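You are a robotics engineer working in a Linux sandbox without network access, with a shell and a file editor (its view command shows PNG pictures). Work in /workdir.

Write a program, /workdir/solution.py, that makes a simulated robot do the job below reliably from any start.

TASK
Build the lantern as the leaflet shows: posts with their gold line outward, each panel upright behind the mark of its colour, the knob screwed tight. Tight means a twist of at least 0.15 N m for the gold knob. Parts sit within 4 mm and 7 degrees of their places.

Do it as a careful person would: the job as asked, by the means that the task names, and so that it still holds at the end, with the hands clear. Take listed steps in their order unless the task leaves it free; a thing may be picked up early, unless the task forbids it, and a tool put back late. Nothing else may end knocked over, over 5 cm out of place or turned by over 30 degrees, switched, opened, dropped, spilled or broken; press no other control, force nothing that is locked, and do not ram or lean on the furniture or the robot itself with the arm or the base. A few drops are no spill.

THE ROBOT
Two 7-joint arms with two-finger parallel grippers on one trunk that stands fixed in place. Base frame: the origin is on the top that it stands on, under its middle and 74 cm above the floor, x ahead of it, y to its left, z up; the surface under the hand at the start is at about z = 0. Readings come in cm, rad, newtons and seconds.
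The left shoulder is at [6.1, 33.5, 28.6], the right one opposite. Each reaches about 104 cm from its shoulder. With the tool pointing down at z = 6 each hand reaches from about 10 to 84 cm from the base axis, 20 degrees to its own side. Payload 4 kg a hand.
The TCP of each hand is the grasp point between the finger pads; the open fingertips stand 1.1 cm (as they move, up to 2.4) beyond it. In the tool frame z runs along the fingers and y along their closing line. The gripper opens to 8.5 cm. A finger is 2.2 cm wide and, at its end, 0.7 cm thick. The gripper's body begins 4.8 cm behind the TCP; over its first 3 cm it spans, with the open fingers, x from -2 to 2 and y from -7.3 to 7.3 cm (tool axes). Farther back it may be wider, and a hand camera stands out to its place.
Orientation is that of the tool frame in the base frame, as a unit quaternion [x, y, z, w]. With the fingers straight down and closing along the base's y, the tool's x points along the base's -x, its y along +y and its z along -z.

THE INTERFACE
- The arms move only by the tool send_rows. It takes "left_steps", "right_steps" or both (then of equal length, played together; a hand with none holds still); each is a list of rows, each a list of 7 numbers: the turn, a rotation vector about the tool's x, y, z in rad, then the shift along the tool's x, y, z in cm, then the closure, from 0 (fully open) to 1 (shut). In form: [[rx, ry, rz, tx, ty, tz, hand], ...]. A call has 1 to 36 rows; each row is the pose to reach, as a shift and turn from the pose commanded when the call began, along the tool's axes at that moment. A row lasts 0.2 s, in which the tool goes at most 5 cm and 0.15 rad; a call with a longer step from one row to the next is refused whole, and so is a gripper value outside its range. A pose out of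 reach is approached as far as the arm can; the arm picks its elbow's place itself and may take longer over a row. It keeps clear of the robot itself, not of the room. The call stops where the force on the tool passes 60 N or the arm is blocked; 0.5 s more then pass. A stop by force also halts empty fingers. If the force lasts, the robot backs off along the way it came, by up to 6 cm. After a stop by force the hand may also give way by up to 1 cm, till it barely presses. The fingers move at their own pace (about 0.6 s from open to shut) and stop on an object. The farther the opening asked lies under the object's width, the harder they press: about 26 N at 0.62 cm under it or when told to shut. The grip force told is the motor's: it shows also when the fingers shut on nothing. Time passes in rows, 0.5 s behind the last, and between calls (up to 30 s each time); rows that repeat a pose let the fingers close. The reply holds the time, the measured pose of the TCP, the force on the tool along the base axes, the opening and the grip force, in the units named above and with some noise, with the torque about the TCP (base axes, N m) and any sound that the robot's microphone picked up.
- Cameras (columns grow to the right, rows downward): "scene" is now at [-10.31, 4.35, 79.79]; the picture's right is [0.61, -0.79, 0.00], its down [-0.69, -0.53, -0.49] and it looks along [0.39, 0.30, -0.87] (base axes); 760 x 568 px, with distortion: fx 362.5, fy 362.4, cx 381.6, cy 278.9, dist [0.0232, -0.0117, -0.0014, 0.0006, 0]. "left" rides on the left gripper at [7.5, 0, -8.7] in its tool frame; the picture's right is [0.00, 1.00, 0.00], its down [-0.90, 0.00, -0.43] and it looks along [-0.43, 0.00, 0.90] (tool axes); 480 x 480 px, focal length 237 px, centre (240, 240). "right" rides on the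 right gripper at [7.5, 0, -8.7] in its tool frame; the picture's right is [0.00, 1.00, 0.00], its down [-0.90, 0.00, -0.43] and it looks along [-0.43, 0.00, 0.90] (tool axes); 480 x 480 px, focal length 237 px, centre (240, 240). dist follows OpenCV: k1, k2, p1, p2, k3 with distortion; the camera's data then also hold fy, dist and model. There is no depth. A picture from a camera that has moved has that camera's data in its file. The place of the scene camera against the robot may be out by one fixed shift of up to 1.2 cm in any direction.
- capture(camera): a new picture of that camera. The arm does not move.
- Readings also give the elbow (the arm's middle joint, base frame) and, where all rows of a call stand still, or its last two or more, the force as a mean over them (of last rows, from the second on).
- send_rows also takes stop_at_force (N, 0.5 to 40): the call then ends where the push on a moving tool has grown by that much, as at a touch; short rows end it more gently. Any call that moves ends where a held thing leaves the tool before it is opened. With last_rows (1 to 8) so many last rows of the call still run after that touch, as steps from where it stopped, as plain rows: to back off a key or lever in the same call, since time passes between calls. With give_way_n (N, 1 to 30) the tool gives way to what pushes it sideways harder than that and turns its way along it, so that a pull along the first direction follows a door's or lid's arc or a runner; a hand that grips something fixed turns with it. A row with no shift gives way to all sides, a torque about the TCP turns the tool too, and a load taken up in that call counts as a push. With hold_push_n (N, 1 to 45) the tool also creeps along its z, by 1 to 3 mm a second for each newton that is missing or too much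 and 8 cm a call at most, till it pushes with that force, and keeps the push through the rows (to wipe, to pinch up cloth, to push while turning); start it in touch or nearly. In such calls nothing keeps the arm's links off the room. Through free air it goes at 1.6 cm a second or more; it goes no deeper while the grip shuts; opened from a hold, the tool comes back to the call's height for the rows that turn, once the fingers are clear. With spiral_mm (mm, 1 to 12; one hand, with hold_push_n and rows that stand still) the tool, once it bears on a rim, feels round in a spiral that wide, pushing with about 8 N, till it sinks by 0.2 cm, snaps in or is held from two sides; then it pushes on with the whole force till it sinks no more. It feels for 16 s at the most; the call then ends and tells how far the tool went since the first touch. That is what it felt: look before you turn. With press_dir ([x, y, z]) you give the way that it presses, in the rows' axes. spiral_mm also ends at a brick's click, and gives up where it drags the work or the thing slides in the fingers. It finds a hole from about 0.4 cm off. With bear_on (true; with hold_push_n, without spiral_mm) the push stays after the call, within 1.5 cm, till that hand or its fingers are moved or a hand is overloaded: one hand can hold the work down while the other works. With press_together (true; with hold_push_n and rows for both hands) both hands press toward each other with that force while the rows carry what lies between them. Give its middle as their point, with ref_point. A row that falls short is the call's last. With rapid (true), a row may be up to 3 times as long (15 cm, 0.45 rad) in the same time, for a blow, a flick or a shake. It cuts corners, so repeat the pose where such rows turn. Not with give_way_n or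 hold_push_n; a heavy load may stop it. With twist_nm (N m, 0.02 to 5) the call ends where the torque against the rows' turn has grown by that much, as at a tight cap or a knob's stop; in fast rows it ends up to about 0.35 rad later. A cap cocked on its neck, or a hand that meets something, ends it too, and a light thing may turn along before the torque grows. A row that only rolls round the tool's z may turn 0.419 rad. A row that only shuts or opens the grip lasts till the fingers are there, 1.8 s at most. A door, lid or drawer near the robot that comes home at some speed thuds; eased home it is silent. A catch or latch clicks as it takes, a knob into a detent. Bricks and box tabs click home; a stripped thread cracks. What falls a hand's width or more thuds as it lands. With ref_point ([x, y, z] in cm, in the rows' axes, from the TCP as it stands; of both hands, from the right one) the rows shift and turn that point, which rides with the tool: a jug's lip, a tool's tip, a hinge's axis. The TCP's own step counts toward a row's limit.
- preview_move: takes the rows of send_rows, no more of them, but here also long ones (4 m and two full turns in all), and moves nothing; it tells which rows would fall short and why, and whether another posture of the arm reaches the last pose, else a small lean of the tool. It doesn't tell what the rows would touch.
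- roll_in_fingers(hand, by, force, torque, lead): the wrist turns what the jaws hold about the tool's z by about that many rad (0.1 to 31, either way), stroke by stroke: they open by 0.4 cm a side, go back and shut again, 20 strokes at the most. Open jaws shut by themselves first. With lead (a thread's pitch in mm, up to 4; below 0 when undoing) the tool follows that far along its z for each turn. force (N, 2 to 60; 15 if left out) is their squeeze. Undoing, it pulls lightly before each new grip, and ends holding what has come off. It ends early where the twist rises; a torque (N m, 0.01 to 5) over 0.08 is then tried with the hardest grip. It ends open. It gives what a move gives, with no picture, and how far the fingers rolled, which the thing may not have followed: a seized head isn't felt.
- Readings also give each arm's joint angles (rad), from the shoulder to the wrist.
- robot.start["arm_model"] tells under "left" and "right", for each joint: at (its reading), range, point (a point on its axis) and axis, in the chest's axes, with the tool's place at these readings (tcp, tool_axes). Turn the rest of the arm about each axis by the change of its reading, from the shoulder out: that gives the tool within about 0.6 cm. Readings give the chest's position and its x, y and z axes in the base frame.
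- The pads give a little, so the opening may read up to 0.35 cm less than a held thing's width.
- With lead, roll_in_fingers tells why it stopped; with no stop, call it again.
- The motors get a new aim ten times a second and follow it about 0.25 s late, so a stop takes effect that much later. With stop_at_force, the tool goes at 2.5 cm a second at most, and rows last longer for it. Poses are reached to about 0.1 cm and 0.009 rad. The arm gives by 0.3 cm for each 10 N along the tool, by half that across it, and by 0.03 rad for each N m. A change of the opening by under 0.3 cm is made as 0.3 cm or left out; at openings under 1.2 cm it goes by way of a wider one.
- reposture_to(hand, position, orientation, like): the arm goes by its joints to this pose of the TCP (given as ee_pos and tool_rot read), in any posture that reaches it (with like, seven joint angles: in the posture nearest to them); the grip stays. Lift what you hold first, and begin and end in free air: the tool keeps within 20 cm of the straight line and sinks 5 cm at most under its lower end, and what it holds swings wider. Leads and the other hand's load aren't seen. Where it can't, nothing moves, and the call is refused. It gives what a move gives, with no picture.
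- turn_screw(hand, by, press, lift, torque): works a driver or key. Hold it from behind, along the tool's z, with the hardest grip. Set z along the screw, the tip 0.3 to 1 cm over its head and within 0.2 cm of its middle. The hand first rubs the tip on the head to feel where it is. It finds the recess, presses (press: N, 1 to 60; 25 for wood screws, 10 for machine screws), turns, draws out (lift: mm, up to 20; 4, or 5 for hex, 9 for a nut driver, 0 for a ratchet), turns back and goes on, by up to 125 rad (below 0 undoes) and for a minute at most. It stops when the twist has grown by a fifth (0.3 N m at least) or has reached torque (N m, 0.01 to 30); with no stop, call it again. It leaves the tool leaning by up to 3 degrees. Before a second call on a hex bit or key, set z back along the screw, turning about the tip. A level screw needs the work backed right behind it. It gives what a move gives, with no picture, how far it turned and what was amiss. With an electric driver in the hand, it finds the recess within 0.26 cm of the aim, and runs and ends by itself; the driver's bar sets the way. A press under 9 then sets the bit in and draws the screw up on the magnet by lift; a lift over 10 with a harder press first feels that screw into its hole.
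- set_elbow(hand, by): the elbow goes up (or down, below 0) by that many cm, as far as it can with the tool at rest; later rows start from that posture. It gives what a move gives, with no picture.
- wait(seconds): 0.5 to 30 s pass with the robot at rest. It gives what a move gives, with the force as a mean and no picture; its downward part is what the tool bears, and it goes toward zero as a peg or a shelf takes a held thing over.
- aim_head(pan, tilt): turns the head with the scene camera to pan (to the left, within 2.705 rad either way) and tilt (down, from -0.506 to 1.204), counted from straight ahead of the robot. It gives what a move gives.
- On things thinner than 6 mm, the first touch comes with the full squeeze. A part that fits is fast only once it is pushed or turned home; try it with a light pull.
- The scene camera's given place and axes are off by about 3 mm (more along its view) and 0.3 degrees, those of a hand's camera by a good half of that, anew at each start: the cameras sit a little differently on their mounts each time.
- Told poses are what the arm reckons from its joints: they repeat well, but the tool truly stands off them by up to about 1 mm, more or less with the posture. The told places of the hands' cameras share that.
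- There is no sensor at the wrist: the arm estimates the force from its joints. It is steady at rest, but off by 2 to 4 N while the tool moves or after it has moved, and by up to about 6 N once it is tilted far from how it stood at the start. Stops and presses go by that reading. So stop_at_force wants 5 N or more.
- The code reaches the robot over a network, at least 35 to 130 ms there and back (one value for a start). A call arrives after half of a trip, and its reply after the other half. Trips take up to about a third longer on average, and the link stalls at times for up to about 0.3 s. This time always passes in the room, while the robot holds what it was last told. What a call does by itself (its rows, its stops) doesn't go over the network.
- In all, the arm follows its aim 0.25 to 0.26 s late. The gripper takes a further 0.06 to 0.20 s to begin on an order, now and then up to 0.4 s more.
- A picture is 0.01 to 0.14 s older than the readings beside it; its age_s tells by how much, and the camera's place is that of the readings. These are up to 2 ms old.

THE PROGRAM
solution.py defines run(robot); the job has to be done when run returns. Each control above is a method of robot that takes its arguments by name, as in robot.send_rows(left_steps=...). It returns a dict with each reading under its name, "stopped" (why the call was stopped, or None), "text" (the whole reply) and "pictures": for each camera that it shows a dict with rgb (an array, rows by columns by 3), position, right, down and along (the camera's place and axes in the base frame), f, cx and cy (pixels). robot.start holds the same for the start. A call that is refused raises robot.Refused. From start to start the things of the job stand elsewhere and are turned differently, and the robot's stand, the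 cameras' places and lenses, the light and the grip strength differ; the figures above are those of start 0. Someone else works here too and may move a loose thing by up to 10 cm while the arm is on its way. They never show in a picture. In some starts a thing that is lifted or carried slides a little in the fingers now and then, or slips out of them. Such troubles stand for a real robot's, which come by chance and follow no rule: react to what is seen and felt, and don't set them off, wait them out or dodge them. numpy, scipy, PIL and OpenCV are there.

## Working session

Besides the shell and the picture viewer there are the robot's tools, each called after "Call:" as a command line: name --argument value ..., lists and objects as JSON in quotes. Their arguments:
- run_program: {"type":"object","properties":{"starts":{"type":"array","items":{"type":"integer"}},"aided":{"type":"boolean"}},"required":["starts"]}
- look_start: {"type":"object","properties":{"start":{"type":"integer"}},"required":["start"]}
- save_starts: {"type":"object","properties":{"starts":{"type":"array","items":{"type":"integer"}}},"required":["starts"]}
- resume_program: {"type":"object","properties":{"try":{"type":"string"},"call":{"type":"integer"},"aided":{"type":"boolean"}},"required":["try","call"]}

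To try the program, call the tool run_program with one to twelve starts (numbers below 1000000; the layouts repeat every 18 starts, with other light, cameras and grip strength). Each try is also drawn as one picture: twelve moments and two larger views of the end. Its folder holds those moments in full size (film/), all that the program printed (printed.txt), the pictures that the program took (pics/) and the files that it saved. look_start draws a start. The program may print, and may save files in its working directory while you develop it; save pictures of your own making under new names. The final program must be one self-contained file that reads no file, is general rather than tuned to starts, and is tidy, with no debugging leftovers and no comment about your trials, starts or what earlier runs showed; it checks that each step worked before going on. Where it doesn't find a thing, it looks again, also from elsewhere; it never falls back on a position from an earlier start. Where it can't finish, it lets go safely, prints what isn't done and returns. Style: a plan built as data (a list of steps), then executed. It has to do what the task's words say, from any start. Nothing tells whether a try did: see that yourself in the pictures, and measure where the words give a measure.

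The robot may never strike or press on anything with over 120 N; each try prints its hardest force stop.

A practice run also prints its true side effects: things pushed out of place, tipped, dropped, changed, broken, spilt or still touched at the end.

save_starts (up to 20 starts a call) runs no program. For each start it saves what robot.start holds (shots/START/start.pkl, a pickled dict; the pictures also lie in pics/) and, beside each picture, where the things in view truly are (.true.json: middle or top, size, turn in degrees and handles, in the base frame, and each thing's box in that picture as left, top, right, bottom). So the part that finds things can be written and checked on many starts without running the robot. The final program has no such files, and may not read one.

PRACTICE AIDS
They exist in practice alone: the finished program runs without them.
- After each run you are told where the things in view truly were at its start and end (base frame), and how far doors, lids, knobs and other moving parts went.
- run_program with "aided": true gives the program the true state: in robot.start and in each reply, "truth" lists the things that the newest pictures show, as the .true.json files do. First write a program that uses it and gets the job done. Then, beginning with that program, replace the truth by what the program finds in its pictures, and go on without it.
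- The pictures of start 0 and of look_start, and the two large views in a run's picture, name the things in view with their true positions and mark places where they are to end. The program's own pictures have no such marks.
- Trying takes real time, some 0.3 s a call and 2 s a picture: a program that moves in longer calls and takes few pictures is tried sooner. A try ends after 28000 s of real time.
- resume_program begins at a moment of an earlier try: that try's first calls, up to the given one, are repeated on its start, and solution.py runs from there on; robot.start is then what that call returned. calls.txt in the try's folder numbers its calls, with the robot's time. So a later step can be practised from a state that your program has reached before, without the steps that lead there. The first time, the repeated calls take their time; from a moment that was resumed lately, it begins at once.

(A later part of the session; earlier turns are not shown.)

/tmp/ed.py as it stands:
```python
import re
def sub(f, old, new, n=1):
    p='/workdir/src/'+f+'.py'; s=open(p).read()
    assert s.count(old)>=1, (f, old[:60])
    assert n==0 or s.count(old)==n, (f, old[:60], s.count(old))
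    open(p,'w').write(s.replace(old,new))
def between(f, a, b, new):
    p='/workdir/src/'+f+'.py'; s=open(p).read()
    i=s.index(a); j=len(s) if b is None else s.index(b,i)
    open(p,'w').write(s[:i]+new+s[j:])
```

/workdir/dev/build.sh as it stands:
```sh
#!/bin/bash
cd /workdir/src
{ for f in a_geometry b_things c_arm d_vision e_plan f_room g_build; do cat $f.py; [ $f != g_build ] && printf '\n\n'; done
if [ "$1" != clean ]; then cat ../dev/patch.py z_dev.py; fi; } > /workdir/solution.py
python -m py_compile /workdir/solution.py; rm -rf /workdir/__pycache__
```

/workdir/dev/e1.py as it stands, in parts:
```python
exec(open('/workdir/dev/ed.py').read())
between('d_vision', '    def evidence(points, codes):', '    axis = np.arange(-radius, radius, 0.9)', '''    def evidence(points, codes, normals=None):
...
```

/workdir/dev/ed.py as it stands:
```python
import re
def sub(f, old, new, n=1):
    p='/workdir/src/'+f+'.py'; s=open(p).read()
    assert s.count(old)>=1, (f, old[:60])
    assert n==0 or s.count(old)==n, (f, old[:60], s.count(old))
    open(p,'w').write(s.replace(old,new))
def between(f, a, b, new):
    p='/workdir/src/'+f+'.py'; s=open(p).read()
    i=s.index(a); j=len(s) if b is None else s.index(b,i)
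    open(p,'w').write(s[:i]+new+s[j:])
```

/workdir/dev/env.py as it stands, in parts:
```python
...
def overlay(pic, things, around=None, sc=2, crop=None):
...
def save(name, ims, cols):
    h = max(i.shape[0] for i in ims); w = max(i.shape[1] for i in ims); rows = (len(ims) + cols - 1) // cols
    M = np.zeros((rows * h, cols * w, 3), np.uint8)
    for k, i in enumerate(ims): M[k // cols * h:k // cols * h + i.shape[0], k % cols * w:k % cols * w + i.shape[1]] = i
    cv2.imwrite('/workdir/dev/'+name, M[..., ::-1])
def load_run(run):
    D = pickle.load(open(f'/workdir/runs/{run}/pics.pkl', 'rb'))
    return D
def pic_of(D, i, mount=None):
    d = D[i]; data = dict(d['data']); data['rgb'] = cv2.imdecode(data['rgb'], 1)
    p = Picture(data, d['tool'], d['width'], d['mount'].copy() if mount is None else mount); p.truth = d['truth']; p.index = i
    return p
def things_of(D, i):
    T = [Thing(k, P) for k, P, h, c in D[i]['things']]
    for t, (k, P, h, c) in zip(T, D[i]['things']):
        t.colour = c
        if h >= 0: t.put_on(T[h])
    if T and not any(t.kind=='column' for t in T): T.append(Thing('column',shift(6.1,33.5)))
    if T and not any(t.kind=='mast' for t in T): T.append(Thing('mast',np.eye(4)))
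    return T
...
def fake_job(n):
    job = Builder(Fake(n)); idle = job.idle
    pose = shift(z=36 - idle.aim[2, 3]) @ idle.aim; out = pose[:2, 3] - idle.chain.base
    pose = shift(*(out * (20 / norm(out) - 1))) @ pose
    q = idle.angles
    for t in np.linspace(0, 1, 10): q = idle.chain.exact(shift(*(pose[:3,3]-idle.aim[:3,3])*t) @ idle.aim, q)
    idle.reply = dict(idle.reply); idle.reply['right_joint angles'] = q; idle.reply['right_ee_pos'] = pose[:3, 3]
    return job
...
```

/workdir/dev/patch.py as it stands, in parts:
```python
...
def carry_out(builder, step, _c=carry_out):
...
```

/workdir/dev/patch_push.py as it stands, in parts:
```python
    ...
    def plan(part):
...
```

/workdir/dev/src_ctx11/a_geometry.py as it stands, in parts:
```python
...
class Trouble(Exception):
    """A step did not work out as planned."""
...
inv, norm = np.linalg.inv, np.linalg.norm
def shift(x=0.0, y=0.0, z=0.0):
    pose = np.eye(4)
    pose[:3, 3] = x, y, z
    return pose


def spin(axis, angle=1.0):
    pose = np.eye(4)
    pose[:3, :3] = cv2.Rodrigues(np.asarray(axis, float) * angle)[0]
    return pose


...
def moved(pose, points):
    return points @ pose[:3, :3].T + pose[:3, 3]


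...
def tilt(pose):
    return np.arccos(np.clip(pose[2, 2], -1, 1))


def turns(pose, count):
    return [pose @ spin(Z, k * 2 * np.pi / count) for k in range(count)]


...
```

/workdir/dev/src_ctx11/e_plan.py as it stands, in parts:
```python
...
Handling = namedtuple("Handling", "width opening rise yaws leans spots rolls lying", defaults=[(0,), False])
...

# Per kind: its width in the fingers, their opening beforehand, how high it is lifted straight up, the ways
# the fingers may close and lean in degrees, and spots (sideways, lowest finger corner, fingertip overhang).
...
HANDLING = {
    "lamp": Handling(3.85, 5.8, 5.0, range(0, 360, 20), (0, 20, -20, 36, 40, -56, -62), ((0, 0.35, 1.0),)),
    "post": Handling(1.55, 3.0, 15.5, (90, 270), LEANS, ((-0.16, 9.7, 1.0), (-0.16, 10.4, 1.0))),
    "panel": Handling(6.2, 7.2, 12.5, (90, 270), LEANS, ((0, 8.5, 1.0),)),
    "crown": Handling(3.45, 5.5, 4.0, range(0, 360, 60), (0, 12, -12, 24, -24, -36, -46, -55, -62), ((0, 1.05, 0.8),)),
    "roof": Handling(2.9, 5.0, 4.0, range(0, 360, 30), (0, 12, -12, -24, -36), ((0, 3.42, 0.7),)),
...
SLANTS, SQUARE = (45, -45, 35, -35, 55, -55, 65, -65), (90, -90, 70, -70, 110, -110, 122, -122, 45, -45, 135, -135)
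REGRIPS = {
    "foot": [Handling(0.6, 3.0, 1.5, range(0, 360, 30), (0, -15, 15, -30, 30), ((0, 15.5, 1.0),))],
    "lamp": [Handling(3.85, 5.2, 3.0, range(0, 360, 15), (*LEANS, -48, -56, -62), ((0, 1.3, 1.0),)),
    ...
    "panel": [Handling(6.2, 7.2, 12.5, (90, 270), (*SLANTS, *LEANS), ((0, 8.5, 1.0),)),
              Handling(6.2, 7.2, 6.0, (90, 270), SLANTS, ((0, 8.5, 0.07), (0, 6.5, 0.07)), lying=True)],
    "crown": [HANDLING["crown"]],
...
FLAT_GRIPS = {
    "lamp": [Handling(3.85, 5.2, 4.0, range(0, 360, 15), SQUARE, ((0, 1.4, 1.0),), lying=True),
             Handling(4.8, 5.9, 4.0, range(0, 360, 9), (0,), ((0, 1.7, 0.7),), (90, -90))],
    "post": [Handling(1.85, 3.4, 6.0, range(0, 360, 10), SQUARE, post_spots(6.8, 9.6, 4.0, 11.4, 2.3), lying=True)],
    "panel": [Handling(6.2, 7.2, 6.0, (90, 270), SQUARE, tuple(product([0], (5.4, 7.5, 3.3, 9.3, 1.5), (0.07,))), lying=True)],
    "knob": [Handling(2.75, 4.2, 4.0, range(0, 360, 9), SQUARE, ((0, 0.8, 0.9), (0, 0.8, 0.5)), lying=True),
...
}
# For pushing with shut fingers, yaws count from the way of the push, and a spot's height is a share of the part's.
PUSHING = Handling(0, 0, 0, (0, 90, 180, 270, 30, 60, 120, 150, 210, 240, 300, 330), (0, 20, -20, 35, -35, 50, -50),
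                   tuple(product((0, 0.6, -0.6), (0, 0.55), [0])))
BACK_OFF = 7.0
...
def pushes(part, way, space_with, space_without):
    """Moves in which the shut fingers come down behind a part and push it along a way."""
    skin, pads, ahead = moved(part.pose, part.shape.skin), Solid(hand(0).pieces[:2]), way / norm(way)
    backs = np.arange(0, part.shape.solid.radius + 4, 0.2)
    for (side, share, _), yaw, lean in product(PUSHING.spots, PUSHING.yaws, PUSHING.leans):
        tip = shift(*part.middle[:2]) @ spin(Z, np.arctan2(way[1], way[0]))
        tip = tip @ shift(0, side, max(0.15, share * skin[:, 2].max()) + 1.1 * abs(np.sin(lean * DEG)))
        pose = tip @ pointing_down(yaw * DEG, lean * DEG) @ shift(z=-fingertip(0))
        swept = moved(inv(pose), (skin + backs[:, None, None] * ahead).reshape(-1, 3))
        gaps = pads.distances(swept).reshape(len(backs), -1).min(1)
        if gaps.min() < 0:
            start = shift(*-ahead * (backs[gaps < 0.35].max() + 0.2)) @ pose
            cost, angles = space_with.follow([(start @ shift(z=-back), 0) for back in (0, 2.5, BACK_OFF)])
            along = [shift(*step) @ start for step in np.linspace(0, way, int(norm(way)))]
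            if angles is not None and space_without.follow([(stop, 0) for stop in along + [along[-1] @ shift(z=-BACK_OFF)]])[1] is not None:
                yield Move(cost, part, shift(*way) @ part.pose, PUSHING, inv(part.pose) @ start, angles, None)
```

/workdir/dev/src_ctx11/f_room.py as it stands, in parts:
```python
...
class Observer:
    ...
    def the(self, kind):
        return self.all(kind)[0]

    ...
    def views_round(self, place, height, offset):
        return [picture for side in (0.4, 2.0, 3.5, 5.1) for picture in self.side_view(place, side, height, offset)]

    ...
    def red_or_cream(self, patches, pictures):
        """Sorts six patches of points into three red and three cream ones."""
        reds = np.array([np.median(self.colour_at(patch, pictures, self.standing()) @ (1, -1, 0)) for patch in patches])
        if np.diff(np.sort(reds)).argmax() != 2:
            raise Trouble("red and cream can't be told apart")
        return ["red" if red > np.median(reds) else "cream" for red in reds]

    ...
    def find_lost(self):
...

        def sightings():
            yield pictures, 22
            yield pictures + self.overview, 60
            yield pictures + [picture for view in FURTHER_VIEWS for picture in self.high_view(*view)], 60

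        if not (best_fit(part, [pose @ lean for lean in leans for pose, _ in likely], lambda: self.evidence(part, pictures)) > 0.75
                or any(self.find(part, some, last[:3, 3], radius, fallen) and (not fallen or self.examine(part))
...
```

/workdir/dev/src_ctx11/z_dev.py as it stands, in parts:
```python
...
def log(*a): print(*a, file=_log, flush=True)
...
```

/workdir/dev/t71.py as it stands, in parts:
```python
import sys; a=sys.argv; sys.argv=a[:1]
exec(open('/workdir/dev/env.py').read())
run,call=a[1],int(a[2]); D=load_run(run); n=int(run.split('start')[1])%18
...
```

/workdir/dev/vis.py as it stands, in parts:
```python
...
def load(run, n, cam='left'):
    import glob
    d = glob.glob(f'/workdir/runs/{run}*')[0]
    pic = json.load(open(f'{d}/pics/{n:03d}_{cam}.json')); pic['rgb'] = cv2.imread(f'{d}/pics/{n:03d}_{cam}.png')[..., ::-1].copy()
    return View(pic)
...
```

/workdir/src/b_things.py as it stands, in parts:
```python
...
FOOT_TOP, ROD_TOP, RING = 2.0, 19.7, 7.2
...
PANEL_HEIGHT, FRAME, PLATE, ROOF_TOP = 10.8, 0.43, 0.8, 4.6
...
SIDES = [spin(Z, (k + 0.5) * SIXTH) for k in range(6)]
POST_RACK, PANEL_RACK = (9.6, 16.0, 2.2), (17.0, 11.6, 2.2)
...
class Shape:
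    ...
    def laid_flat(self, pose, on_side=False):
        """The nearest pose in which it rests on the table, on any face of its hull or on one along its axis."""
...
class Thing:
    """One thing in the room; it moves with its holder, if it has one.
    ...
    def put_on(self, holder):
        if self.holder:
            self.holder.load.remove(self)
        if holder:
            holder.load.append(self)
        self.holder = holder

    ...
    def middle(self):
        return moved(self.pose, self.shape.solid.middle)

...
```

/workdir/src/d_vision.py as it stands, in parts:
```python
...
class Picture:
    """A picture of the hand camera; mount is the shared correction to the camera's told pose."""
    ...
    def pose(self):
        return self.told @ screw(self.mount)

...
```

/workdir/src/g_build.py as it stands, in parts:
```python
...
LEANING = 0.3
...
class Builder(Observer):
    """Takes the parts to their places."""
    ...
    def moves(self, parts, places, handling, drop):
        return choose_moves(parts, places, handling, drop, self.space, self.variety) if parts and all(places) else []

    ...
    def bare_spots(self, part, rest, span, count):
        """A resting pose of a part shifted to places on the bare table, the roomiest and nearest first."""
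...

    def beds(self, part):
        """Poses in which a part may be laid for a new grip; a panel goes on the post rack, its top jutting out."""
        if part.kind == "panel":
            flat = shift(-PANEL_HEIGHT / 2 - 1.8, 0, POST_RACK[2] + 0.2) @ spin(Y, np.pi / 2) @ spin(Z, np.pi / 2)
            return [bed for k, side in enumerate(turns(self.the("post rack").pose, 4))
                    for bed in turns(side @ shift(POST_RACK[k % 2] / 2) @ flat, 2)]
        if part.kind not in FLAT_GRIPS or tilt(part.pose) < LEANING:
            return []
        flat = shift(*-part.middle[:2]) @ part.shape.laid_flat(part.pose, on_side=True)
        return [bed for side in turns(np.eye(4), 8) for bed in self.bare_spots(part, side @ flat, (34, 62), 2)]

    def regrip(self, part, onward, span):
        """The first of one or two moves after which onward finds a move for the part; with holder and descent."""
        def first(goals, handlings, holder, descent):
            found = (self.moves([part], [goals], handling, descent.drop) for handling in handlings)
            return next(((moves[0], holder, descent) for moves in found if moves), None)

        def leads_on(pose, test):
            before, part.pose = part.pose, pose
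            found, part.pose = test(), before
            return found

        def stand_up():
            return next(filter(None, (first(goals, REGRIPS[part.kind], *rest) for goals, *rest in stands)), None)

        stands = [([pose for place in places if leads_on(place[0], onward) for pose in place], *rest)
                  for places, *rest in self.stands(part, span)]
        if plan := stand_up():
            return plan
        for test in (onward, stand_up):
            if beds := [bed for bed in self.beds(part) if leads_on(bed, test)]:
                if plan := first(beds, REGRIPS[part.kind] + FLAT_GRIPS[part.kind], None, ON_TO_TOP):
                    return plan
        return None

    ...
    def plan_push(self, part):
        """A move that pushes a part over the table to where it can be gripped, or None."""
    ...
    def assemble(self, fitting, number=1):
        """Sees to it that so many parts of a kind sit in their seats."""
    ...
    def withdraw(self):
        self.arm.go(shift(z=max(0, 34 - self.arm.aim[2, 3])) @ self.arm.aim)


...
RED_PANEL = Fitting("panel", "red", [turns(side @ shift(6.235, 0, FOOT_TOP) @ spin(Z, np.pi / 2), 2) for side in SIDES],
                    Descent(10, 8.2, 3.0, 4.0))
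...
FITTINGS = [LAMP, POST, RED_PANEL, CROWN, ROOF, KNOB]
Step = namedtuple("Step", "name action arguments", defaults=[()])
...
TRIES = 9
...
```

```bash
cd /workdir; cat > dev/t72.py <<'E'
exec(open('/workdir/dev/env.py').read())
ims=[]
for a in sys.argv[1:]:
    run,call=a.split(':'); D=load_run(run)
    idx=[i for i,d in enumerate(D) if d['call']>int(call)][:4]
    tr={(t['name'][:3],*t['centre'],t['yaw'],t['tilt']) for i in idx for t in D[i]['truth'] if 'lantern panel' in t['name'] and abs(t['centre'][2]-7.4)+t['tilt']>1 and abs(t['centre'][2]-6)+t['tilt']>5}
    print(a,idx[0],tr)
    for i in idx[::2]:
        p=pic_of(D,i); im=overlay(p,[]); ims.append(cv2.resize(im[60:760,130:830],(400,400))); cv2.putText(ims[-1],a[4:],(5,20),0,0.6,(255,255,0),2)
save('o.png',ims,4)
E
python dev/t72.py 039_start2:465 039_start2:569 039_start2:903 039_start5:487 039_start5:1401 039_start6:329 039_start6:862 039_start8:431
```

```text
039_start2:465 134 {('red', 42.8, 38.7, 1.2, -95.0, 94)}
039_start2:569 175 {('cre', 56.6, 44.1, 7.4, -126.0, 8), ('red', 42.8, 38.7, 1.2, -95.0, 94)}
039_start2:903 298 {('red', 42.7, 38.9, 1.2, -97.0, 92), ('cre', 46.5, 41.3, 6.3, -37.0, 156), ('cre', 56.6, 44.1, 7.4, -126.0, 8)}
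039_start5:487 145 {('red', 30.6, 50.6, 5.3, 42.0, 90)}
039_start5:1401 423 {('red', 27.9, 56.9, 1.3, -69.0, 90), ('cre', 39.1, 53.0, 1.6, 105.0, 104)}
039_start6:329 97 {('red', 51.9, 61.4, 3.1, -32.0, 90)}
039_start6:862 278 {('cre', 66.8, 46.9, 3.1, -22.0, 90), ('cre', 26.2, 32.7, 1.5, 38.0, 104), ('red', 51.9, 61.4, 3.1, -32.0, 90)}
039_start8:431 125 {('red', 47.2, 72.8, -73.8, 127.0, 90)}
```

View /workdir/dev/o.png

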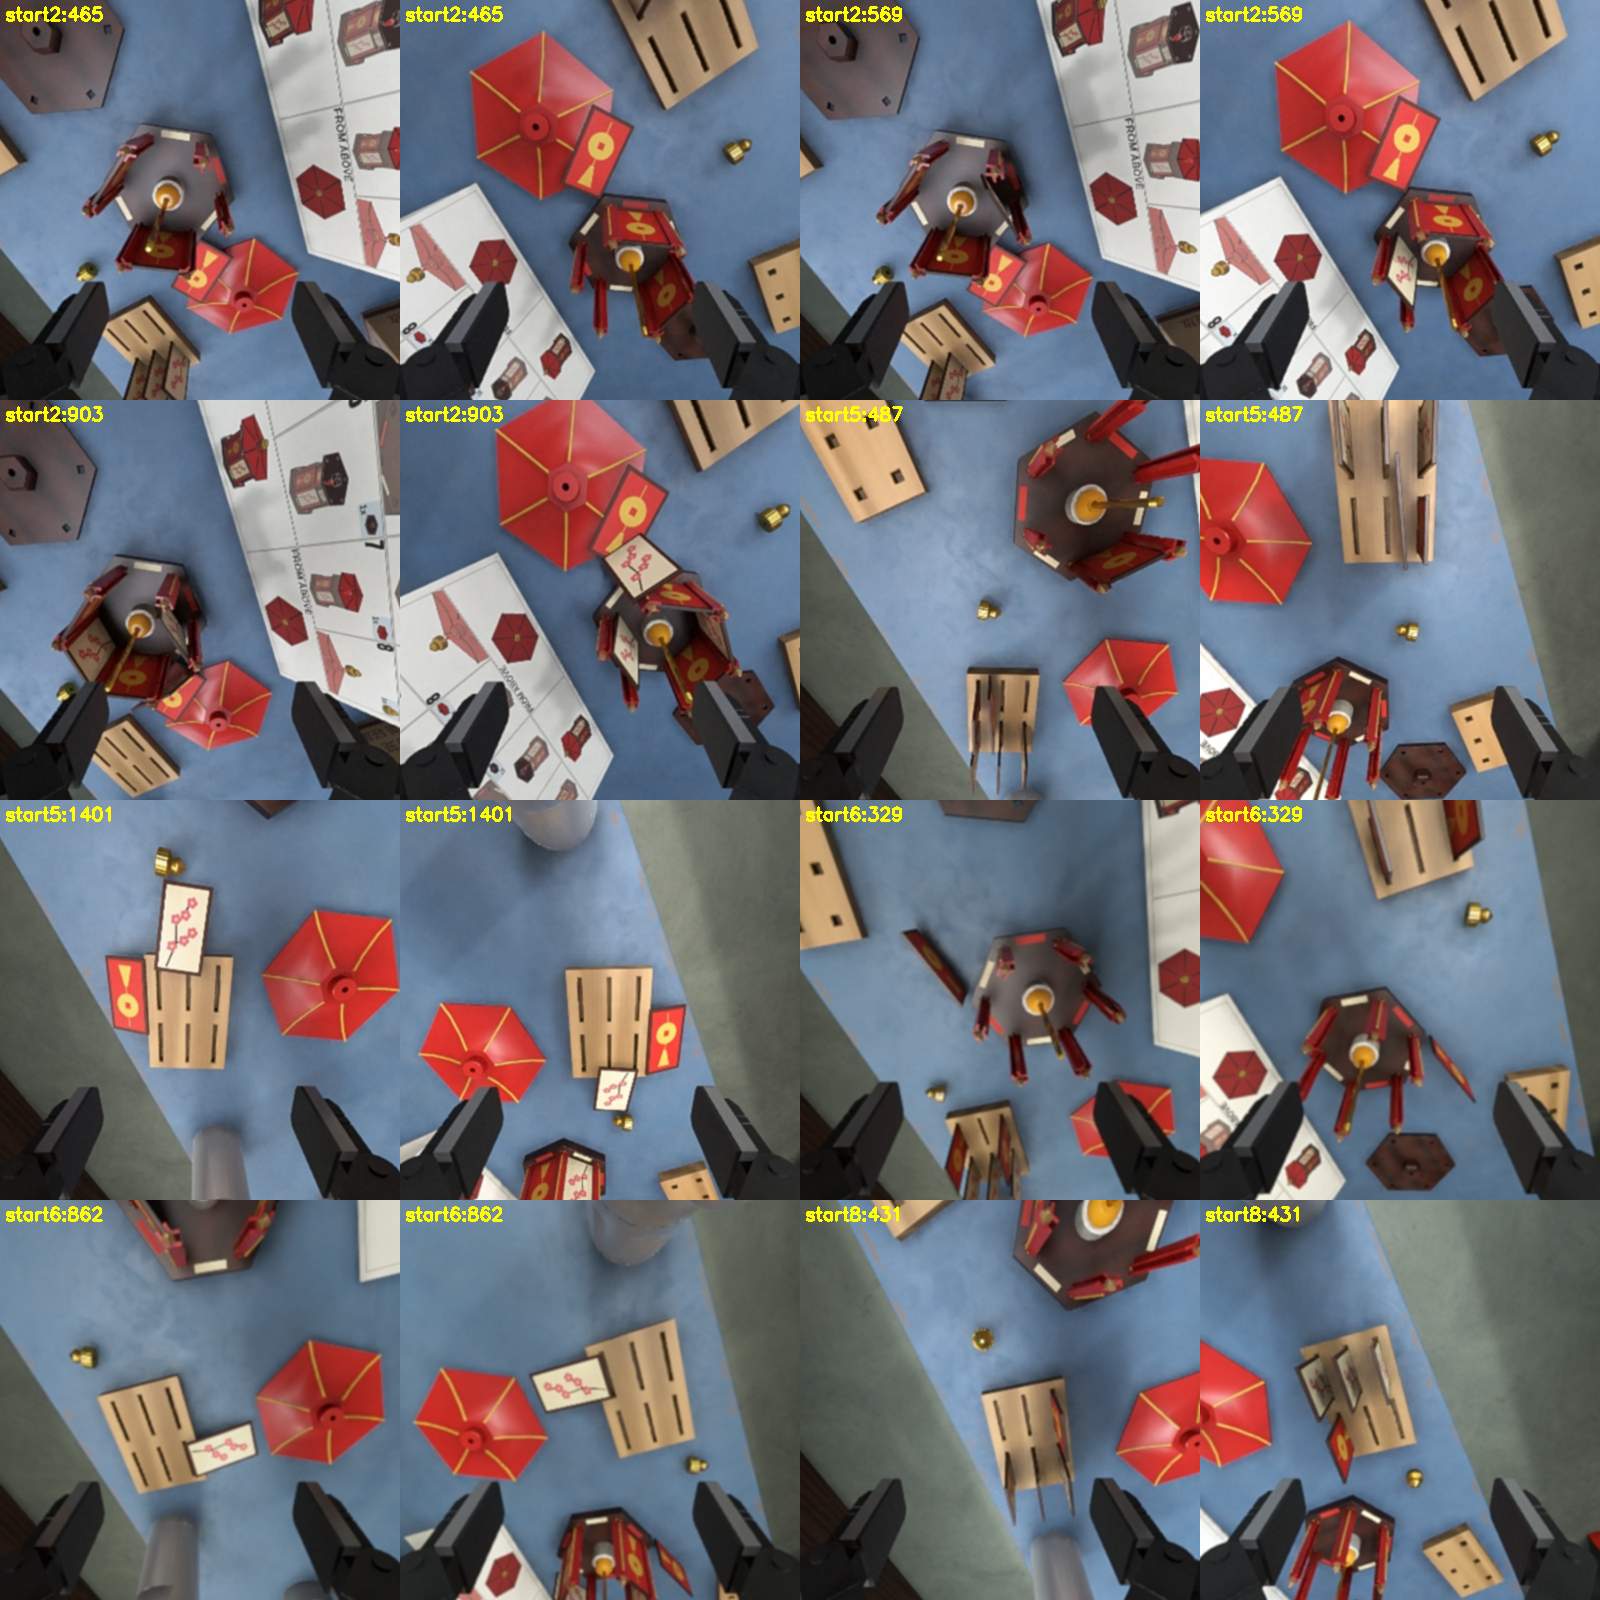

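```bash
cd /workdir; for a in 039_start2:569 039_start5:487 039_start6:329 038_start1:561; do r=${a%:*}; c=${a#*:}; echo == $a; sed -n "/^FIND_LOST #$c/,/TROUBLE/p" runs/$r/log.txt | grep -vE "agree|search" | cut -c1-140 | awk '/fit/{n++; if(n>2 && !e) next} /fallen/{n=0; e=0} /EXAMINE/{e=1} {print}' | head -14; done
```

```text
== 039_start2:569
FIND_LOST #569
  best panel [177, 178] [0.50 0.49 0.43] d [-0.05 -0.16 -14.03] [-137 -7 18] z 1.90 T [4.08 1.56 0.15] yaw 68.5 tilt 8/8
  fallen panel 0.04 [55.2 44.1 3.2] 16
  fallen panel 0.16 [-6.5 49.0 2.1] 98
  fit panel [173, 174] s0.09 d [0.73 0.17 0.17] [-91 -34 12] z 2.08 T [20.10 -7.51 5.15] yaw -35.2 tilt 4/103
  fit panel [173, 174] s0.07 d [0.77 -1.54 -0.31] [-160 -186 -8] z -1.25 T [20.07 -9.18 5.67] yaw -30.9 tilt 4/73
  fallen panel 0.25 [114.0 25.3 14.1] 68
  fit panel [190, 191] s0.10 d [1.00 1.98 -0.16] [19 -148 37] z 13.84 T [-56.94 13.89 -9.07] yaw -60.2 tilt 8/61
  fit panel [190, 191] s0.25 d [-1.97 -1.19 -0.28] [-64 165 117] z 14.10 T [-58.63 11.56 -8.41] yaw -79.7 tilt 8/72
EXAMINE #608 panel
  fit panel [194, 195] s0.00 d [-0.06 -0.01 0.01] [6 -53 -0] z 15.96 T [-55.42 11.55 -10.26] yaw -71.4 tilt 8/72
  best panel [194, 195] [0.25 0.25 0.25] d [0.00 -0.00 -0.00] [0 0 0] z 15.96 T [-55.42 11.55 -10.26] yaw -71.4 tilt 8/72
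  fit panel [194, 195] s0.00 d [0.00 0.00 0.00] [-0 0 0] z 15.96 T [-55.42 11.55 -10.26] yaw -71.4 tilt 8/72
  TROUBLE find_lost the panel is lost
== 039_start5:487
FIND_LOST #487
  best panel [147, 148] [0.46 0.45 0.43] d [-13.07 -0.52 -15.67] [-7 6 -12] z 0.08 T [-1.78 1.09 -0.18] yaw 21.4 tilt 90/2
  fallen panel 0.01 [56.0 46.4 1.0] 32
  fallen panel 0.16 [45.3 110.5 3.4] 73
  fit panel [143, 144] s0.45 d [-0.11 1.38 0.17] [115 -13 -34] z 2.59 T [-9.62 -60.12 1.55] yaw -19.1 tilt 0/70
  fit panel [143, 144] s0.37 d [-0.26 -0.34 -0.73] [47 -57 11] z 5.84 T [-9.33 -59.83 1.20] yaw -20.5 tilt 0/101
EXAMINE #496 panel
  fit panel [151, 152] s0.00 d [0.21 -0.13 -0.34] [6 -19 6] z 4.53 T [-9.92 -62.01 2.58] yaw -19.6 tilt 0/102
  best panel [151, 152] [1.03 1.03 1.02] d [0.00 -0.00 0.00] [-0 0 -0] z 4.53 T [-9.92 -62.01 2.58] yaw -19.6 tilt 0/102
  fit panel [151, 152] s0.00 d [-0.00 0.00 0.00] [0 -0 -0] z 4.53 T [-9.92 -62.01 2.58] yaw -19.6 tilt 0/102
  fallen panel 0.16 [49.3 123.0 16.7] 101
  fit panel [165, 166] s0.25 d [-1.05 -2.89 0.09] [-361 101 -216] z 16.32 T [-13.43 -71.54 -9.52] yaw 70.7 tilt 0/98
  fit panel [165, 166] s0.20 d [-0.25 0.01 -0.18] [30 25 -459] z 20.21 T [-12.81 -68.69 -11.00] yaw 25.2 tilt 0/127
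  TROUBLE find_lost the panel is lost
== 039_start6:329
FIND_LOST #329
  best panel [99, 100] [0.32 0.31 0.31] d [-15.18 15.09 -15.13] [-164 28 -417] z 0.82 T [-2.08 2.82 -0.15] yaw 1.0 tilt 2/10
  fallen panel 0.04 [49.8 58.3 1.8] 73
  fallen panel 0.16 [35.2 116.2 3.2] 95
  fit panel [95, 96] s0.29 d [-0.13 0.60 -0.13] [7 -95 -4] z 3.48 T [12.43 -51.65 0.53] yaw -78.5 tilt 90/100
  fit panel [95, 96] s0.30 d [1.78 -0.29 1.61] [2 -223 14] z 3.39 T [13.56 -49.49 -1.27] yaw -79.7 tilt 90/80
EXAMINE #340 panel
  fit panel [103, 104] s0.00 d [0.64 -0.09 -0.33] [11 -66 -1] z 3.53 T [13.64 -48.00 -1.78] yaw -80.1 tilt 90/76
  best panel [103, 104] [1.05 1.05 1.05] d [0.00 0.00 -0.00] [0 -0 -0] z 3.53 T [13.64 -48.00 -1.78] yaw -80.1 tilt 90/76
  fit panel [103, 104] s0.00 d [0.00 0.00 -0.00] [0 -0 0] z 3.53 T [13.64 -48.00 -1.78] yaw -80.1 tilt 90/76
  fallen panel 0.12 [43.1 124.6 19.3] 143
  fit panel [116, 117] s0.21 d [1.01 -0.33 -0.42] [-22 -92 143] z 19.35 T [9.14 -60.42 -12.05] yaw -12.1 tilt 90/141
  fit panel [116, 117] s0.20 d [-1.10 -6.35 0.79] [-552 106 3] z 0.77 T [9.60 -61.66 -3.03] yaw -11.5 tilt 90/7
  TROUBLE find_lost the panel is lost
== 038_start1:561
FIND_LOST #561
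  best panel [165, 166] [0.49 0.40 0.35] d [2.74 -3.10 -19.02] [-225 -10 2] z 2.25 T [-2.86 1.84 -2.60] yaw -65.2 tilt 90/14
  fallen panel 0.02 [45.2 58.5 0.7] 9
  fallen panel 0.16 [-6.7 41.7 2.3] 82
  fit panel [161, 162] s0.09 d [-0.13 0.09 0.62] [2 70 2] z 2.45 T [33.71 -0.41 2.74] yaw -32.0 tilt 3/81
  fit panel [161, 162] s0.12 d [-0.75 0.04 0.65] [-1 113 -9] z 0.49 T [33.86 -0.09 4.56] yaw -33.6 tilt 3/80
  fallen panel 0.24 [107.8 26.1 16.5] 70
  fit panel [178, 179] s0.10 d [1.32 0.88 -0.09] [28 -121 18] z 15.65 T [-56.54 23.94 -10.60] yaw 15.9 tilt 0/64
  fit panel [178, 179] s0.08 d [1.11 1.66 -0.45] [61 -48 23] z 15.24 T [-57.90 24.12 -10.15] yaw 15.7 tilt 0/65
  TROUBLE find_lost the panel is lost
```

```bash
cd /workdir; cat > dev/patch_resume.py <<'E'

DEV_WRAP = ['set_aside', 'push_out', 'assemble', 'lower', 'check_seated', 'screw_knob', 'recover', 'find_lost', 'examine', 'put_back', 'set_down']
import pickle, re
def restore(robot):
    t = robot.start['time_s']
    for name in open('/workdir/dev/resume.txt').read().split():
        run, call = name.split(':'); call = int(call)
        L = open(f'/workdir/runs/{run}/log.txt').read()
        head = L[:L.index(f'RECOVER #{call}\n')]
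        at = np.array(re.findall(r'INJECT.*\[(.*)\]', head)[-1].split(), float)
        if norm(at - robot.start['left_ee_pos']) < 4: break
    else: raise SystemExit('no such case')
    D = pickle.load(open(f'/workdir/runs/{run}/pics.pkl', 'rb'))
    start = {**pickle.load(open(f'/workdir/shots/{int(run.split("start")[1]) % 18}/start.pkl', 'rb')), **robot.start}
    class R:
        Refused = robot.Refused
        def __getattr__(s, k): return start if k == 'start' else getattr(robot, k)
    job = Builder(R())
    def things(i):
        T = [Thing(k, P) for k, P, h, c in D[i]['things']]
        for t, (k, P, h, c) in zip(T, D[i]['things']):
            t.colour = c
            if h >= 0: t.put_on(T[h])
        return T
    def pic(i):
        data = dict(D[i]['data']); data['rgb'] = cv2.imdecode(data['rgb'], 1); p = Picture(data, D[i]['tool'], D[i]['width'], job.mount); p.index = -i; p.truth = []
        return p
    i = next(i for i, d in enumerate(D) if d['call'] > call)
    job.mount[:] = D[i]['mount']; job.things = things(14)
    job.marks = job.red_or_cream([moved(job.the('foot').pose @ side, np.array([(7.24, y, FOOT_TOP) for y in (-1, 0, 1)])) for side in SIDES], [pic(k) for k in range(7, 13)])
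    job.things = things(i); job.foot_pose = job.the('foot').pose
    now = [(t.kind, t.colour) for t in job.things]
    part = next(t for t in things(i - 1) if now.count((t.kind, t.colour)) < [(k, c) for k, P, h, c in D[i - 1]['things']].count((t.kind, t.colour)))
    part = Thing(part.kind, shift(*at[:2], at[2] - 10)) if not (c := part.colour) or 1 else None; part.colour = c
    job.lost = [part]
    return job, part
def run(robot):
    global TRIES
    job, part = restore(robot); TRIES = 5
    fitting = next(f for f in FITTINGS if f.kind == part.kind)._replace(colour=part.colour)
    n = sum(p.kind == part.kind and p.colour == part.colour for p in job.the('foot').load) + 1
    def first(self):
        if not _began: _began.append(1); raise Trouble('resumed')
        self.assemble(fitting, n)
    log('RESULT', 'OK' if carry_out(job, Step('case', first)) else 'FAILED'); job.withdraw()
_began = []
E
python - <<'E'
exec(open('/workdir/dev/ed.py').read())
sub('f_room', '''        def sightings():
            yield pictures, 22
            yield pictures + self.overview, 60
''', '''        def sightings():
            yield pictures, 22
            pictures.extend(self.views_round(last[:3, 3], 24, 20))
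            yield pictures, 22
            yield pictures + self.overview, 60
''')
E
grep -H "^RECOVER" runs/039_start{2,5,6,8}/log.txt runs/038_start{1,3}/log.txt | sed 's/runs.//; s/.log.txt:RECOVER #/:/' | tr '\n' ' '; sed -n 545,556p runs/039_start2/calls.txt | cut -c1-150; cp dev/patch_resume.py dev/patch.py; dev/build.sh
```

```text
039_start2:335 039_start2:448 039_start2:482 039_start2:508 039_start2:552 039_start2:616 039_start2:681 039_start2:763 039_start2:885 039_start2:932 039_start2:979 039_start5:326 039_start5:369 039_start5:470 039_start5:539 039_start5:607 039_start5:700 039_start5:854 039_start5:1182 039_start5:1312 039_start5:1385 039_start5:1410 039_start5:1454 039_start5:1487 039_start6:311 039_start6:378 039_start6:444 039_start6:535 039_start6:630 039_start6:656 039_start6:684 039_start6:732 039_start6:844 039_start6:888 039_start6:925 039_start8:304 039_start8:415 039_start8:479 039_start8:545 039_start8:622 039_start8:699 039_start8:754 039_start8:810 039_start8:881 039_start8:966 039_start8:992 039_start8:1018 038_start1:394 038_start1:433 038_start1:544 038_start1:602 038_start1:662 038_start1:720 038_start1:778 038_start1:836 038_start1:894 038_start1:959 038_start3:312 038_start3:409 038_start3:452 038_start3:551 038_start3:578 038_start3:606 038_start3:634 038_start3:662 038_start3:690 038_start3:718 038_start3:746 545 1288.0 s send_rows
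546 1291.5 s reposture_to
547 1292.7 s reposture_to
548 1292.8 s capture
549 1294.6 s send_rows
550 1294.7 s capture
551 1295.8 s send_rows
552 1297.1 s send_rows
553 1298.5 s send_rows
554 1300.1 s send_rows
555 1306.9 s reposture_to
556 1313.7 s reposture_to
```

```bash
cd /workdir; python - <<'E'
exec(open('/workdir/dev/ed.py').read())
sub('e_plan', '''REGRIPS = {
''', '''FACE_GRIPS = [Handling(0.4, 1.8, 13.0, (0, 180), (lean, -lean), ((0, along, -1.2),), lying=True)
              for lean, along in ((0, 9.0), (25, 9.0), (45, 8.6), (62, 7.5), (90, 5.4), (118, 3.3), (135, 2.2), (160, 1.8))]
REGRIPS = {
''')
sub('e_plan', '''              Handling(6.2, 7.2, 6.0, (90, 270), SLANTS, ((0, 8.5, 0.07), (0, 6.5, 0.07)), lying=True)],''',
'''              *(Handling(6.2, 7.2, 6.0, (90, 270), SLANTS, panel_spots(depth, 8.5, 6.5), lying=True) for depth in BITES),
              *FACE_GRIPS[:4]],''')
sub('e_plan', '''    "panel": [Handling(6.2, 7.2, 6.0, (90, 270), SQUARE, tuple(product([0], (5.4, 7.5, 3.3, 9.3, 1.5), (0.07,))), lying=True)],''',
'''    "panel": [*(Handling(6.2, 7.2, 6.0, (90, 270), SQUARE, panel_spots(depth, 5.4, 7.5, 3.3, 9.3, 1.5), lying=True)
                for depth in BITES), *FACE_GRIPS[4:]],''')
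sub('e_plan', '''# Per kind: its width''', '''def panel_spots(depth, *heights):
    return tuple((0, height, depth) for height in heights)


# Per kind: its width''')
sub('e_plan', '''FACE_GRIPS = [''', '''BITES = (0.8, 0.35, 0.07)
FACE_GRIPS = [''')
sub('e_plan', '''# For pushing with shut fingers, yaws count from the way of the push, and a spot's height is a share of the part's.''',
'''# For pushing with shut fingers, yaws count from the way of the push, and a spot is given in shares of the part's size.''')
sub('e_plan', 'tuple(product((0, 0.6, -0.6), (0, 0.55), [0])))', 'tuple(product((0, 0.2, -0.2, 0.38, -0.38), (0, 0.55, 0.85), [0])))')
sub('e_plan', '''shift(0, side, max(0.15''', '''shift(0, side * np.ptp(skin @ np.cross(Z, ahead)), max(0.15''')
between('g_build', '    def beds(self, part):', '    def regrip(', '''    def beds(self, part):
        """Poses in which a part may be laid for a new grip; a panel goes on a long edge, or juts out from the post rack."""
        if part.kind not in FLAT_GRIPS or tilt(part.pose) < LEANING:
            return []
        poses, beds = [shift(*-part.middle[:2]) @ part.pose], []
        if part.kind == "panel":
            poses = turns(spin(Y, np.pi / 2) @ shift(z=-PANEL_HEIGHT / 2), 2)
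            flat = shift(-1.8, 0, POST_RACK[2] + 0.2) @ poses[0] @ spin(Z, np.pi / 2)
            beds = [bed for k, side in enumerate(turns(self.the("post rack").pose, 4))
                    for bed in turns(side @ shift(POST_RACK[k % 2] / 2) @ flat, 2)]
        rests = [side @ part.shape.laid_flat(pose, on_side=True) for pose in poses for side in turns(np.eye(4), 8)]
        return beds + [bed for rest in rests for bed in self.bare_spots(part, rest, (34, 62), 2)]

''')
E
cat > dev/t73.py <<'E'
# plans for found stray panels at given calls
import sys; a=sys.argv; sys.argv=a[:1]
exec(open('/workdir/dev/env.py').read())
for case in a[1:]:
    run,call=case.split(':'); D=load_run(run); n=int(run.split('start')[1])%18
    i=next(i for i,d in enumerate(D) if d['call']>int(call) and d['load'] is None and any(k=='panel' and h<0 and c!='any' for k,P,h,c in d['things']))
    job=fake_job(n); job.things=things_of(D,i); 
    j=max(k for k in range(i) if D[k]['tool'][2,3]>41)
    job.overview=[pic_of(D,k) for k in range(j-6,j+1)]
    part=next(t for t in job.things if t.kind=='panel' and not t.holder and t.colour!='any')
    foot=job.the('foot'); places=[[shift(z=4)@foot.pose@p for p in poses] for poses in RED_PANEL.seats]
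    t0=time.time(); plan=job.regrip(part,lambda: job.moves([part],places,HANDLING['panel'],10),(32,55)); t1=time.time()
    s='-'
    if plan: m=plan[0]; s='w%.1f lean %.0f spot %s -> %s z%.1f'%(m.handling.width,np.degrees(np.arccos(-m.grasp[2,2])),m.handling.spots[0],plan[1] and plan[1].kind,m.goal[2,3])
    elif m:=job.plan_push(part): s='push %s'%(m.goal-part.pose)[:2,3]
    print(case,part.middle.round(1),'up %.0f normal %.0f'%(np.degrees(tilt(part.pose)),np.degrees(np.arccos(abs(part.pose[2,1])))),s,'%.0f+%.0fs'%(t1-t0,time.time()-t1),flush=True)
E
python dev/t73.py 039_start2:470 039_start2:905 039_start5:345 039_start5:1403 039_start6:865 039_start8:960 038_start3:340 038_start3:482 039_start6:465
```

```text
039_start2:470 [35.6 39.9  2. ] up 87 normal 7 w6.2 lean 110 spot (0, 5.4, 0.35) -> None z2.4 6+0s
039_start2:905 [46.5 41.3  6.4] up 157 normal 68 w6.2 lean 135 spot (0, 5.4, 0.8) -> None z2.4 4+0s
039_start5:345 [40.5 65.   0.2] up 90 normal nan w6.2 lean 65 spot (0, 8.5, 0.07) -> panel rack z0.6 1+0s
039_start5:1403 [39.2 53.   1.7] up 105 normal 15 w6.2 lean 70 spot (0, 5.4, 0.35) -> None z2.4 6+0s
039_start6:865 [66.9 46.7  3.1] up 90 normal 90 w0.4 lean 62 spot (0, 7.5, -1.2) -> panel rack z0.6 4+0s/workdir/dev/t73.py:16: RuntimeWarning: invalid value encountered in arccos
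  print(case,part.middle.round(1),'up %.0f normal %.0f'%(np.degrees(tilt(part.pose)),np.degrees(np.arccos(abs(part.pose[2,1])))),s,'%.0f+%.0fs'%(t1-t0,time.time()-t1),flush=True)
Traceback (most recent call last):
  File "/workdir/dev/t73.py", line 6, in <module>
    i=next(i for i,d in enumerate(D) if d['call']>int(call) and d['load'] is None and any(k=='panel' and h<0 and c!='any' for k,P,h,c in d['things']))
StopIteration
```

```bash
cd /workdir; for a in 039_start2:465 039_start8:897 039_start5:1401 039_start5:1427 039_start6:862; do r=${a%:*}; c=${a#*:}; echo == $a; sed -n "/^FIND_LOST #$c/,/TROUBLE/p" runs/$r/log.txt | grep -vE "agree|search|moves" | cut -c1-140 | awk '/fit/{n++; if(n>2 && !e) next} /fallen/{n=0; e=0} /EXAMINE/{e=1} {print}' | grep -vE "(fit|best) foot" | head -13; done
```

```text
== 039_start2:465
FIND_LOST #465
  best panel [136, 137] [0.33 0.32 0.29] d [-5.98 4.43 -16.38] [230 -17 -4] z 2.20 T [-2.09 9.65 -0.07] yaw -58.6 tilt 0/13
  fallen panel 0.10 [36.3 39.9 0.7] 81
  fit panel [136, 137] s0.89 d [0.64 0.39 1.12] [-116 51 254] z 0.84 T [-0.04 -0.03 0.03] yaw 0.1 tilt 94/86
  fit panel [136, 137] s0.52 d [0.64 0.16 0.91] [-86 55 82] z 1.85 T [-0.08 -0.47 -0.93] yaw 1.1 tilt 94/87
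EXAMINE #474 panel
  fit panel [140, 141] s0.92 d [-0.00 0.01 -0.01] [-3 0 4] z 0.85 T [-0.03 -0.04 0.00] yaw 0.1 tilt 94/86
  best panel [140, 141] [1.74 1.74 1.68] d [-0.00 0.00 10.80] [3141 -1 0] z 1.55 T [-0.03 -0.04 0.00] yaw 0.1 tilt 94/94
  fit panel [140, 141] s0.92 d [0.00 0.00 -0.00] [0 -0 -0] z 1.55 T [-0.03 -0.04 0.00] yaw 0.1 tilt 94/94
ASSEMBLE #482 panel
SET_ASIDE #482 panel
PUSH_OUT #482 panel
  TROUBLE assemble no grip takes the panel off its place
== 039_start8:897
FIND_LOST #897
  best panel [309, 310] [0.46 0.34 0.25] d [0.14 -0.57 -13.30] [-231 3 32] z 1.95 T [0.47 -5.73 0.19] yaw 59.5 tilt 0/13
  fallen panel 0.32 [39.9 54.0 0.4] 76
  fit panel [309, 310] s0.89 d [-0.07 -1.38 0.17] [-244 3 -463] z 1.75 T [-0.07 0.09 -0.07] yaw -0.2 tilt 90/90
  fit panel [309, 310] s0.88 d [-0.41 -1.65 0.15] [-263 81 -428] z 1.75 T [-0.07 0.09 -0.07] yaw -0.2 tilt 90/90
EXAMINE #906 panel
  fit panel [313, 314] s0.93 d [0.00 -0.05 0.04] [-8 -1 -10] z 1.80 T [-0.04 0.07 -0.08] yaw -0.2 tilt 90/90
  best panel [313, 314] [1.40 1.40 0.96] d [0.00 -0.00 0.00] [-0 -0 -0] z 1.80 T [-0.04 0.07 -0.08] yaw -0.2 tilt 90/90
  fit panel [313, 314] s0.93 d [-0.00 0.00 0.00] [0 -0 -0] z 1.80 T [-0.04 0.07 -0.08] yaw -0.3 tilt 90/90
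ASSEMBLE #914 panel
SET_ASIDE #914 panel
  fit panel rack [315, 316] s0.78 d [-0.02 0.09 0.00] [0 0 2] z 0.00 
  fit panel rack [315, 316] s0.28 d [-0.01 -0.27 0.00] [0 0 -1] z 0.00 
== 039_start5:1401
FIND_LOST #1401
  best panel [425, 426] [0.99 0.98 0.87] d [34.79 -7.14 -12.94] [106 65 -2975] z 1.99 T [-5.84 1.25 0.04] yaw -59.9 tilt 0/6
ASSEMBLE #1410 panel
SET_ASIDE #1410 panel
PUSH_OUT #1410 panel
  TROUBLE assemble no grip takes the panel off its place
== 039_start5:1427
FIND_LOST #1427
  best panel [436, 437] [0.48 0.44 0.44] d [0.04 -0.05 -0.13] [74 -99 9] z 1.85 T [-6.15 0.64 0.16] yaw -60.2 tilt 0/4
  fallen panel 0.21 [34.8 51.2 4.5] 112
  fit panel [436, 437] s0.90 d [-0.49 1.68 0.00] [134 -17 -94] z 3.01 T [-0.04 0.08 -0.05] yaw -0.3 tilt 104/105
  fit panel [436, 437] s0.90 d [-0.06 -0.46 0.34] [68 143 -213] z 3.00 T [-0.04 0.08 -0.05] yaw -0.2 tilt 104/104
EXAMINE #1436 panel
  fit panel [440, 441] s0.95 d [-0.02 -0.05 0.02] [1 0 9] z 3.05 T [-0.07 0.05 -0.10] yaw -0.2 tilt 104/105
  best panel [440, 441] [1.53 1.53 1.12] d [0.00 0.00 0.00] [-0 -0 -0] z 3.05 T [-0.07 0.05 -0.10] yaw -0.2 tilt 104/105
  fit panel [440, 441] s0.95 d [0.00 -0.00 -0.00] [-0 -0 -0] z 3.05 T [-0.07 0.05 -0.10] yaw -0.2 tilt 104/105
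ASSEMBLE #1445 panel
SET_ASIDE #1445 panel
  fit panel [442, 443] s0.92 d [-0.03 -0.01 0.04] [-0 1 0] z 3.05 T [-0.09 0.01 -0.10] yaw -0.1 tilt 104/105
  pinch panel t3367 w 0.0 lean 90 roll 0
== 039_start6:862
FIND_LOST #862
  best panel [280, 281] [0.36 0.35 0.32] d [0.04 -4.19 -12.64] [-110 14 -25] z 0.41 T [5.24 -6.81 -4.28] yaw 2.4 tilt 104/6
  fallen panel 0.32 [29.2 27.7 0.6] 90
  fit panel [280, 281] s0.90 d [-0.70 -0.08 0.46] [-225 51 -127] z 0.39 T [-0.02 0.06 -0.14] yaw -0.3 tilt 104/77
  fit panel [280, 281] s0.89 d [0.06 0.91 0.02] [101 -79 -39] z 0.38 T [-0.02 0.06 -0.14] yaw -0.2 tilt 104/77
EXAMINE #871 panel
  fit panel [284, 285] s0.89 d [0.00 -0.11 -0.00] [-6 -1 -15] z 0.28 T [-0.01 0.05 -0.06] yaw -0.0 tilt 104/76
  best panel [284, 285] [1.36 1.36 1.36] d [0.00 -0.02 10.80] [-3139 1 0] z 2.83 T [-0.01 0.05 -0.06] yaw -0.0 tilt 104/104
  fit panel [284, 285] s0.89 d [-0.00 -0.02 0.00] [-2 0 -0] z 2.85 T [-0.01 0.05 -0.06] yaw 0.0 tilt 104/104
ASSEMBLE #879 panel
SET_ASIDE #879 panel
SET_ASIDE #879 panel
  fit panel [286, 287] s0.83 d [0.02 -0.01 0.06] [-0 -1 -0] z 2.85 T [-0.03 0.11 -0.06] yaw -0.0 tilt 104/104
```

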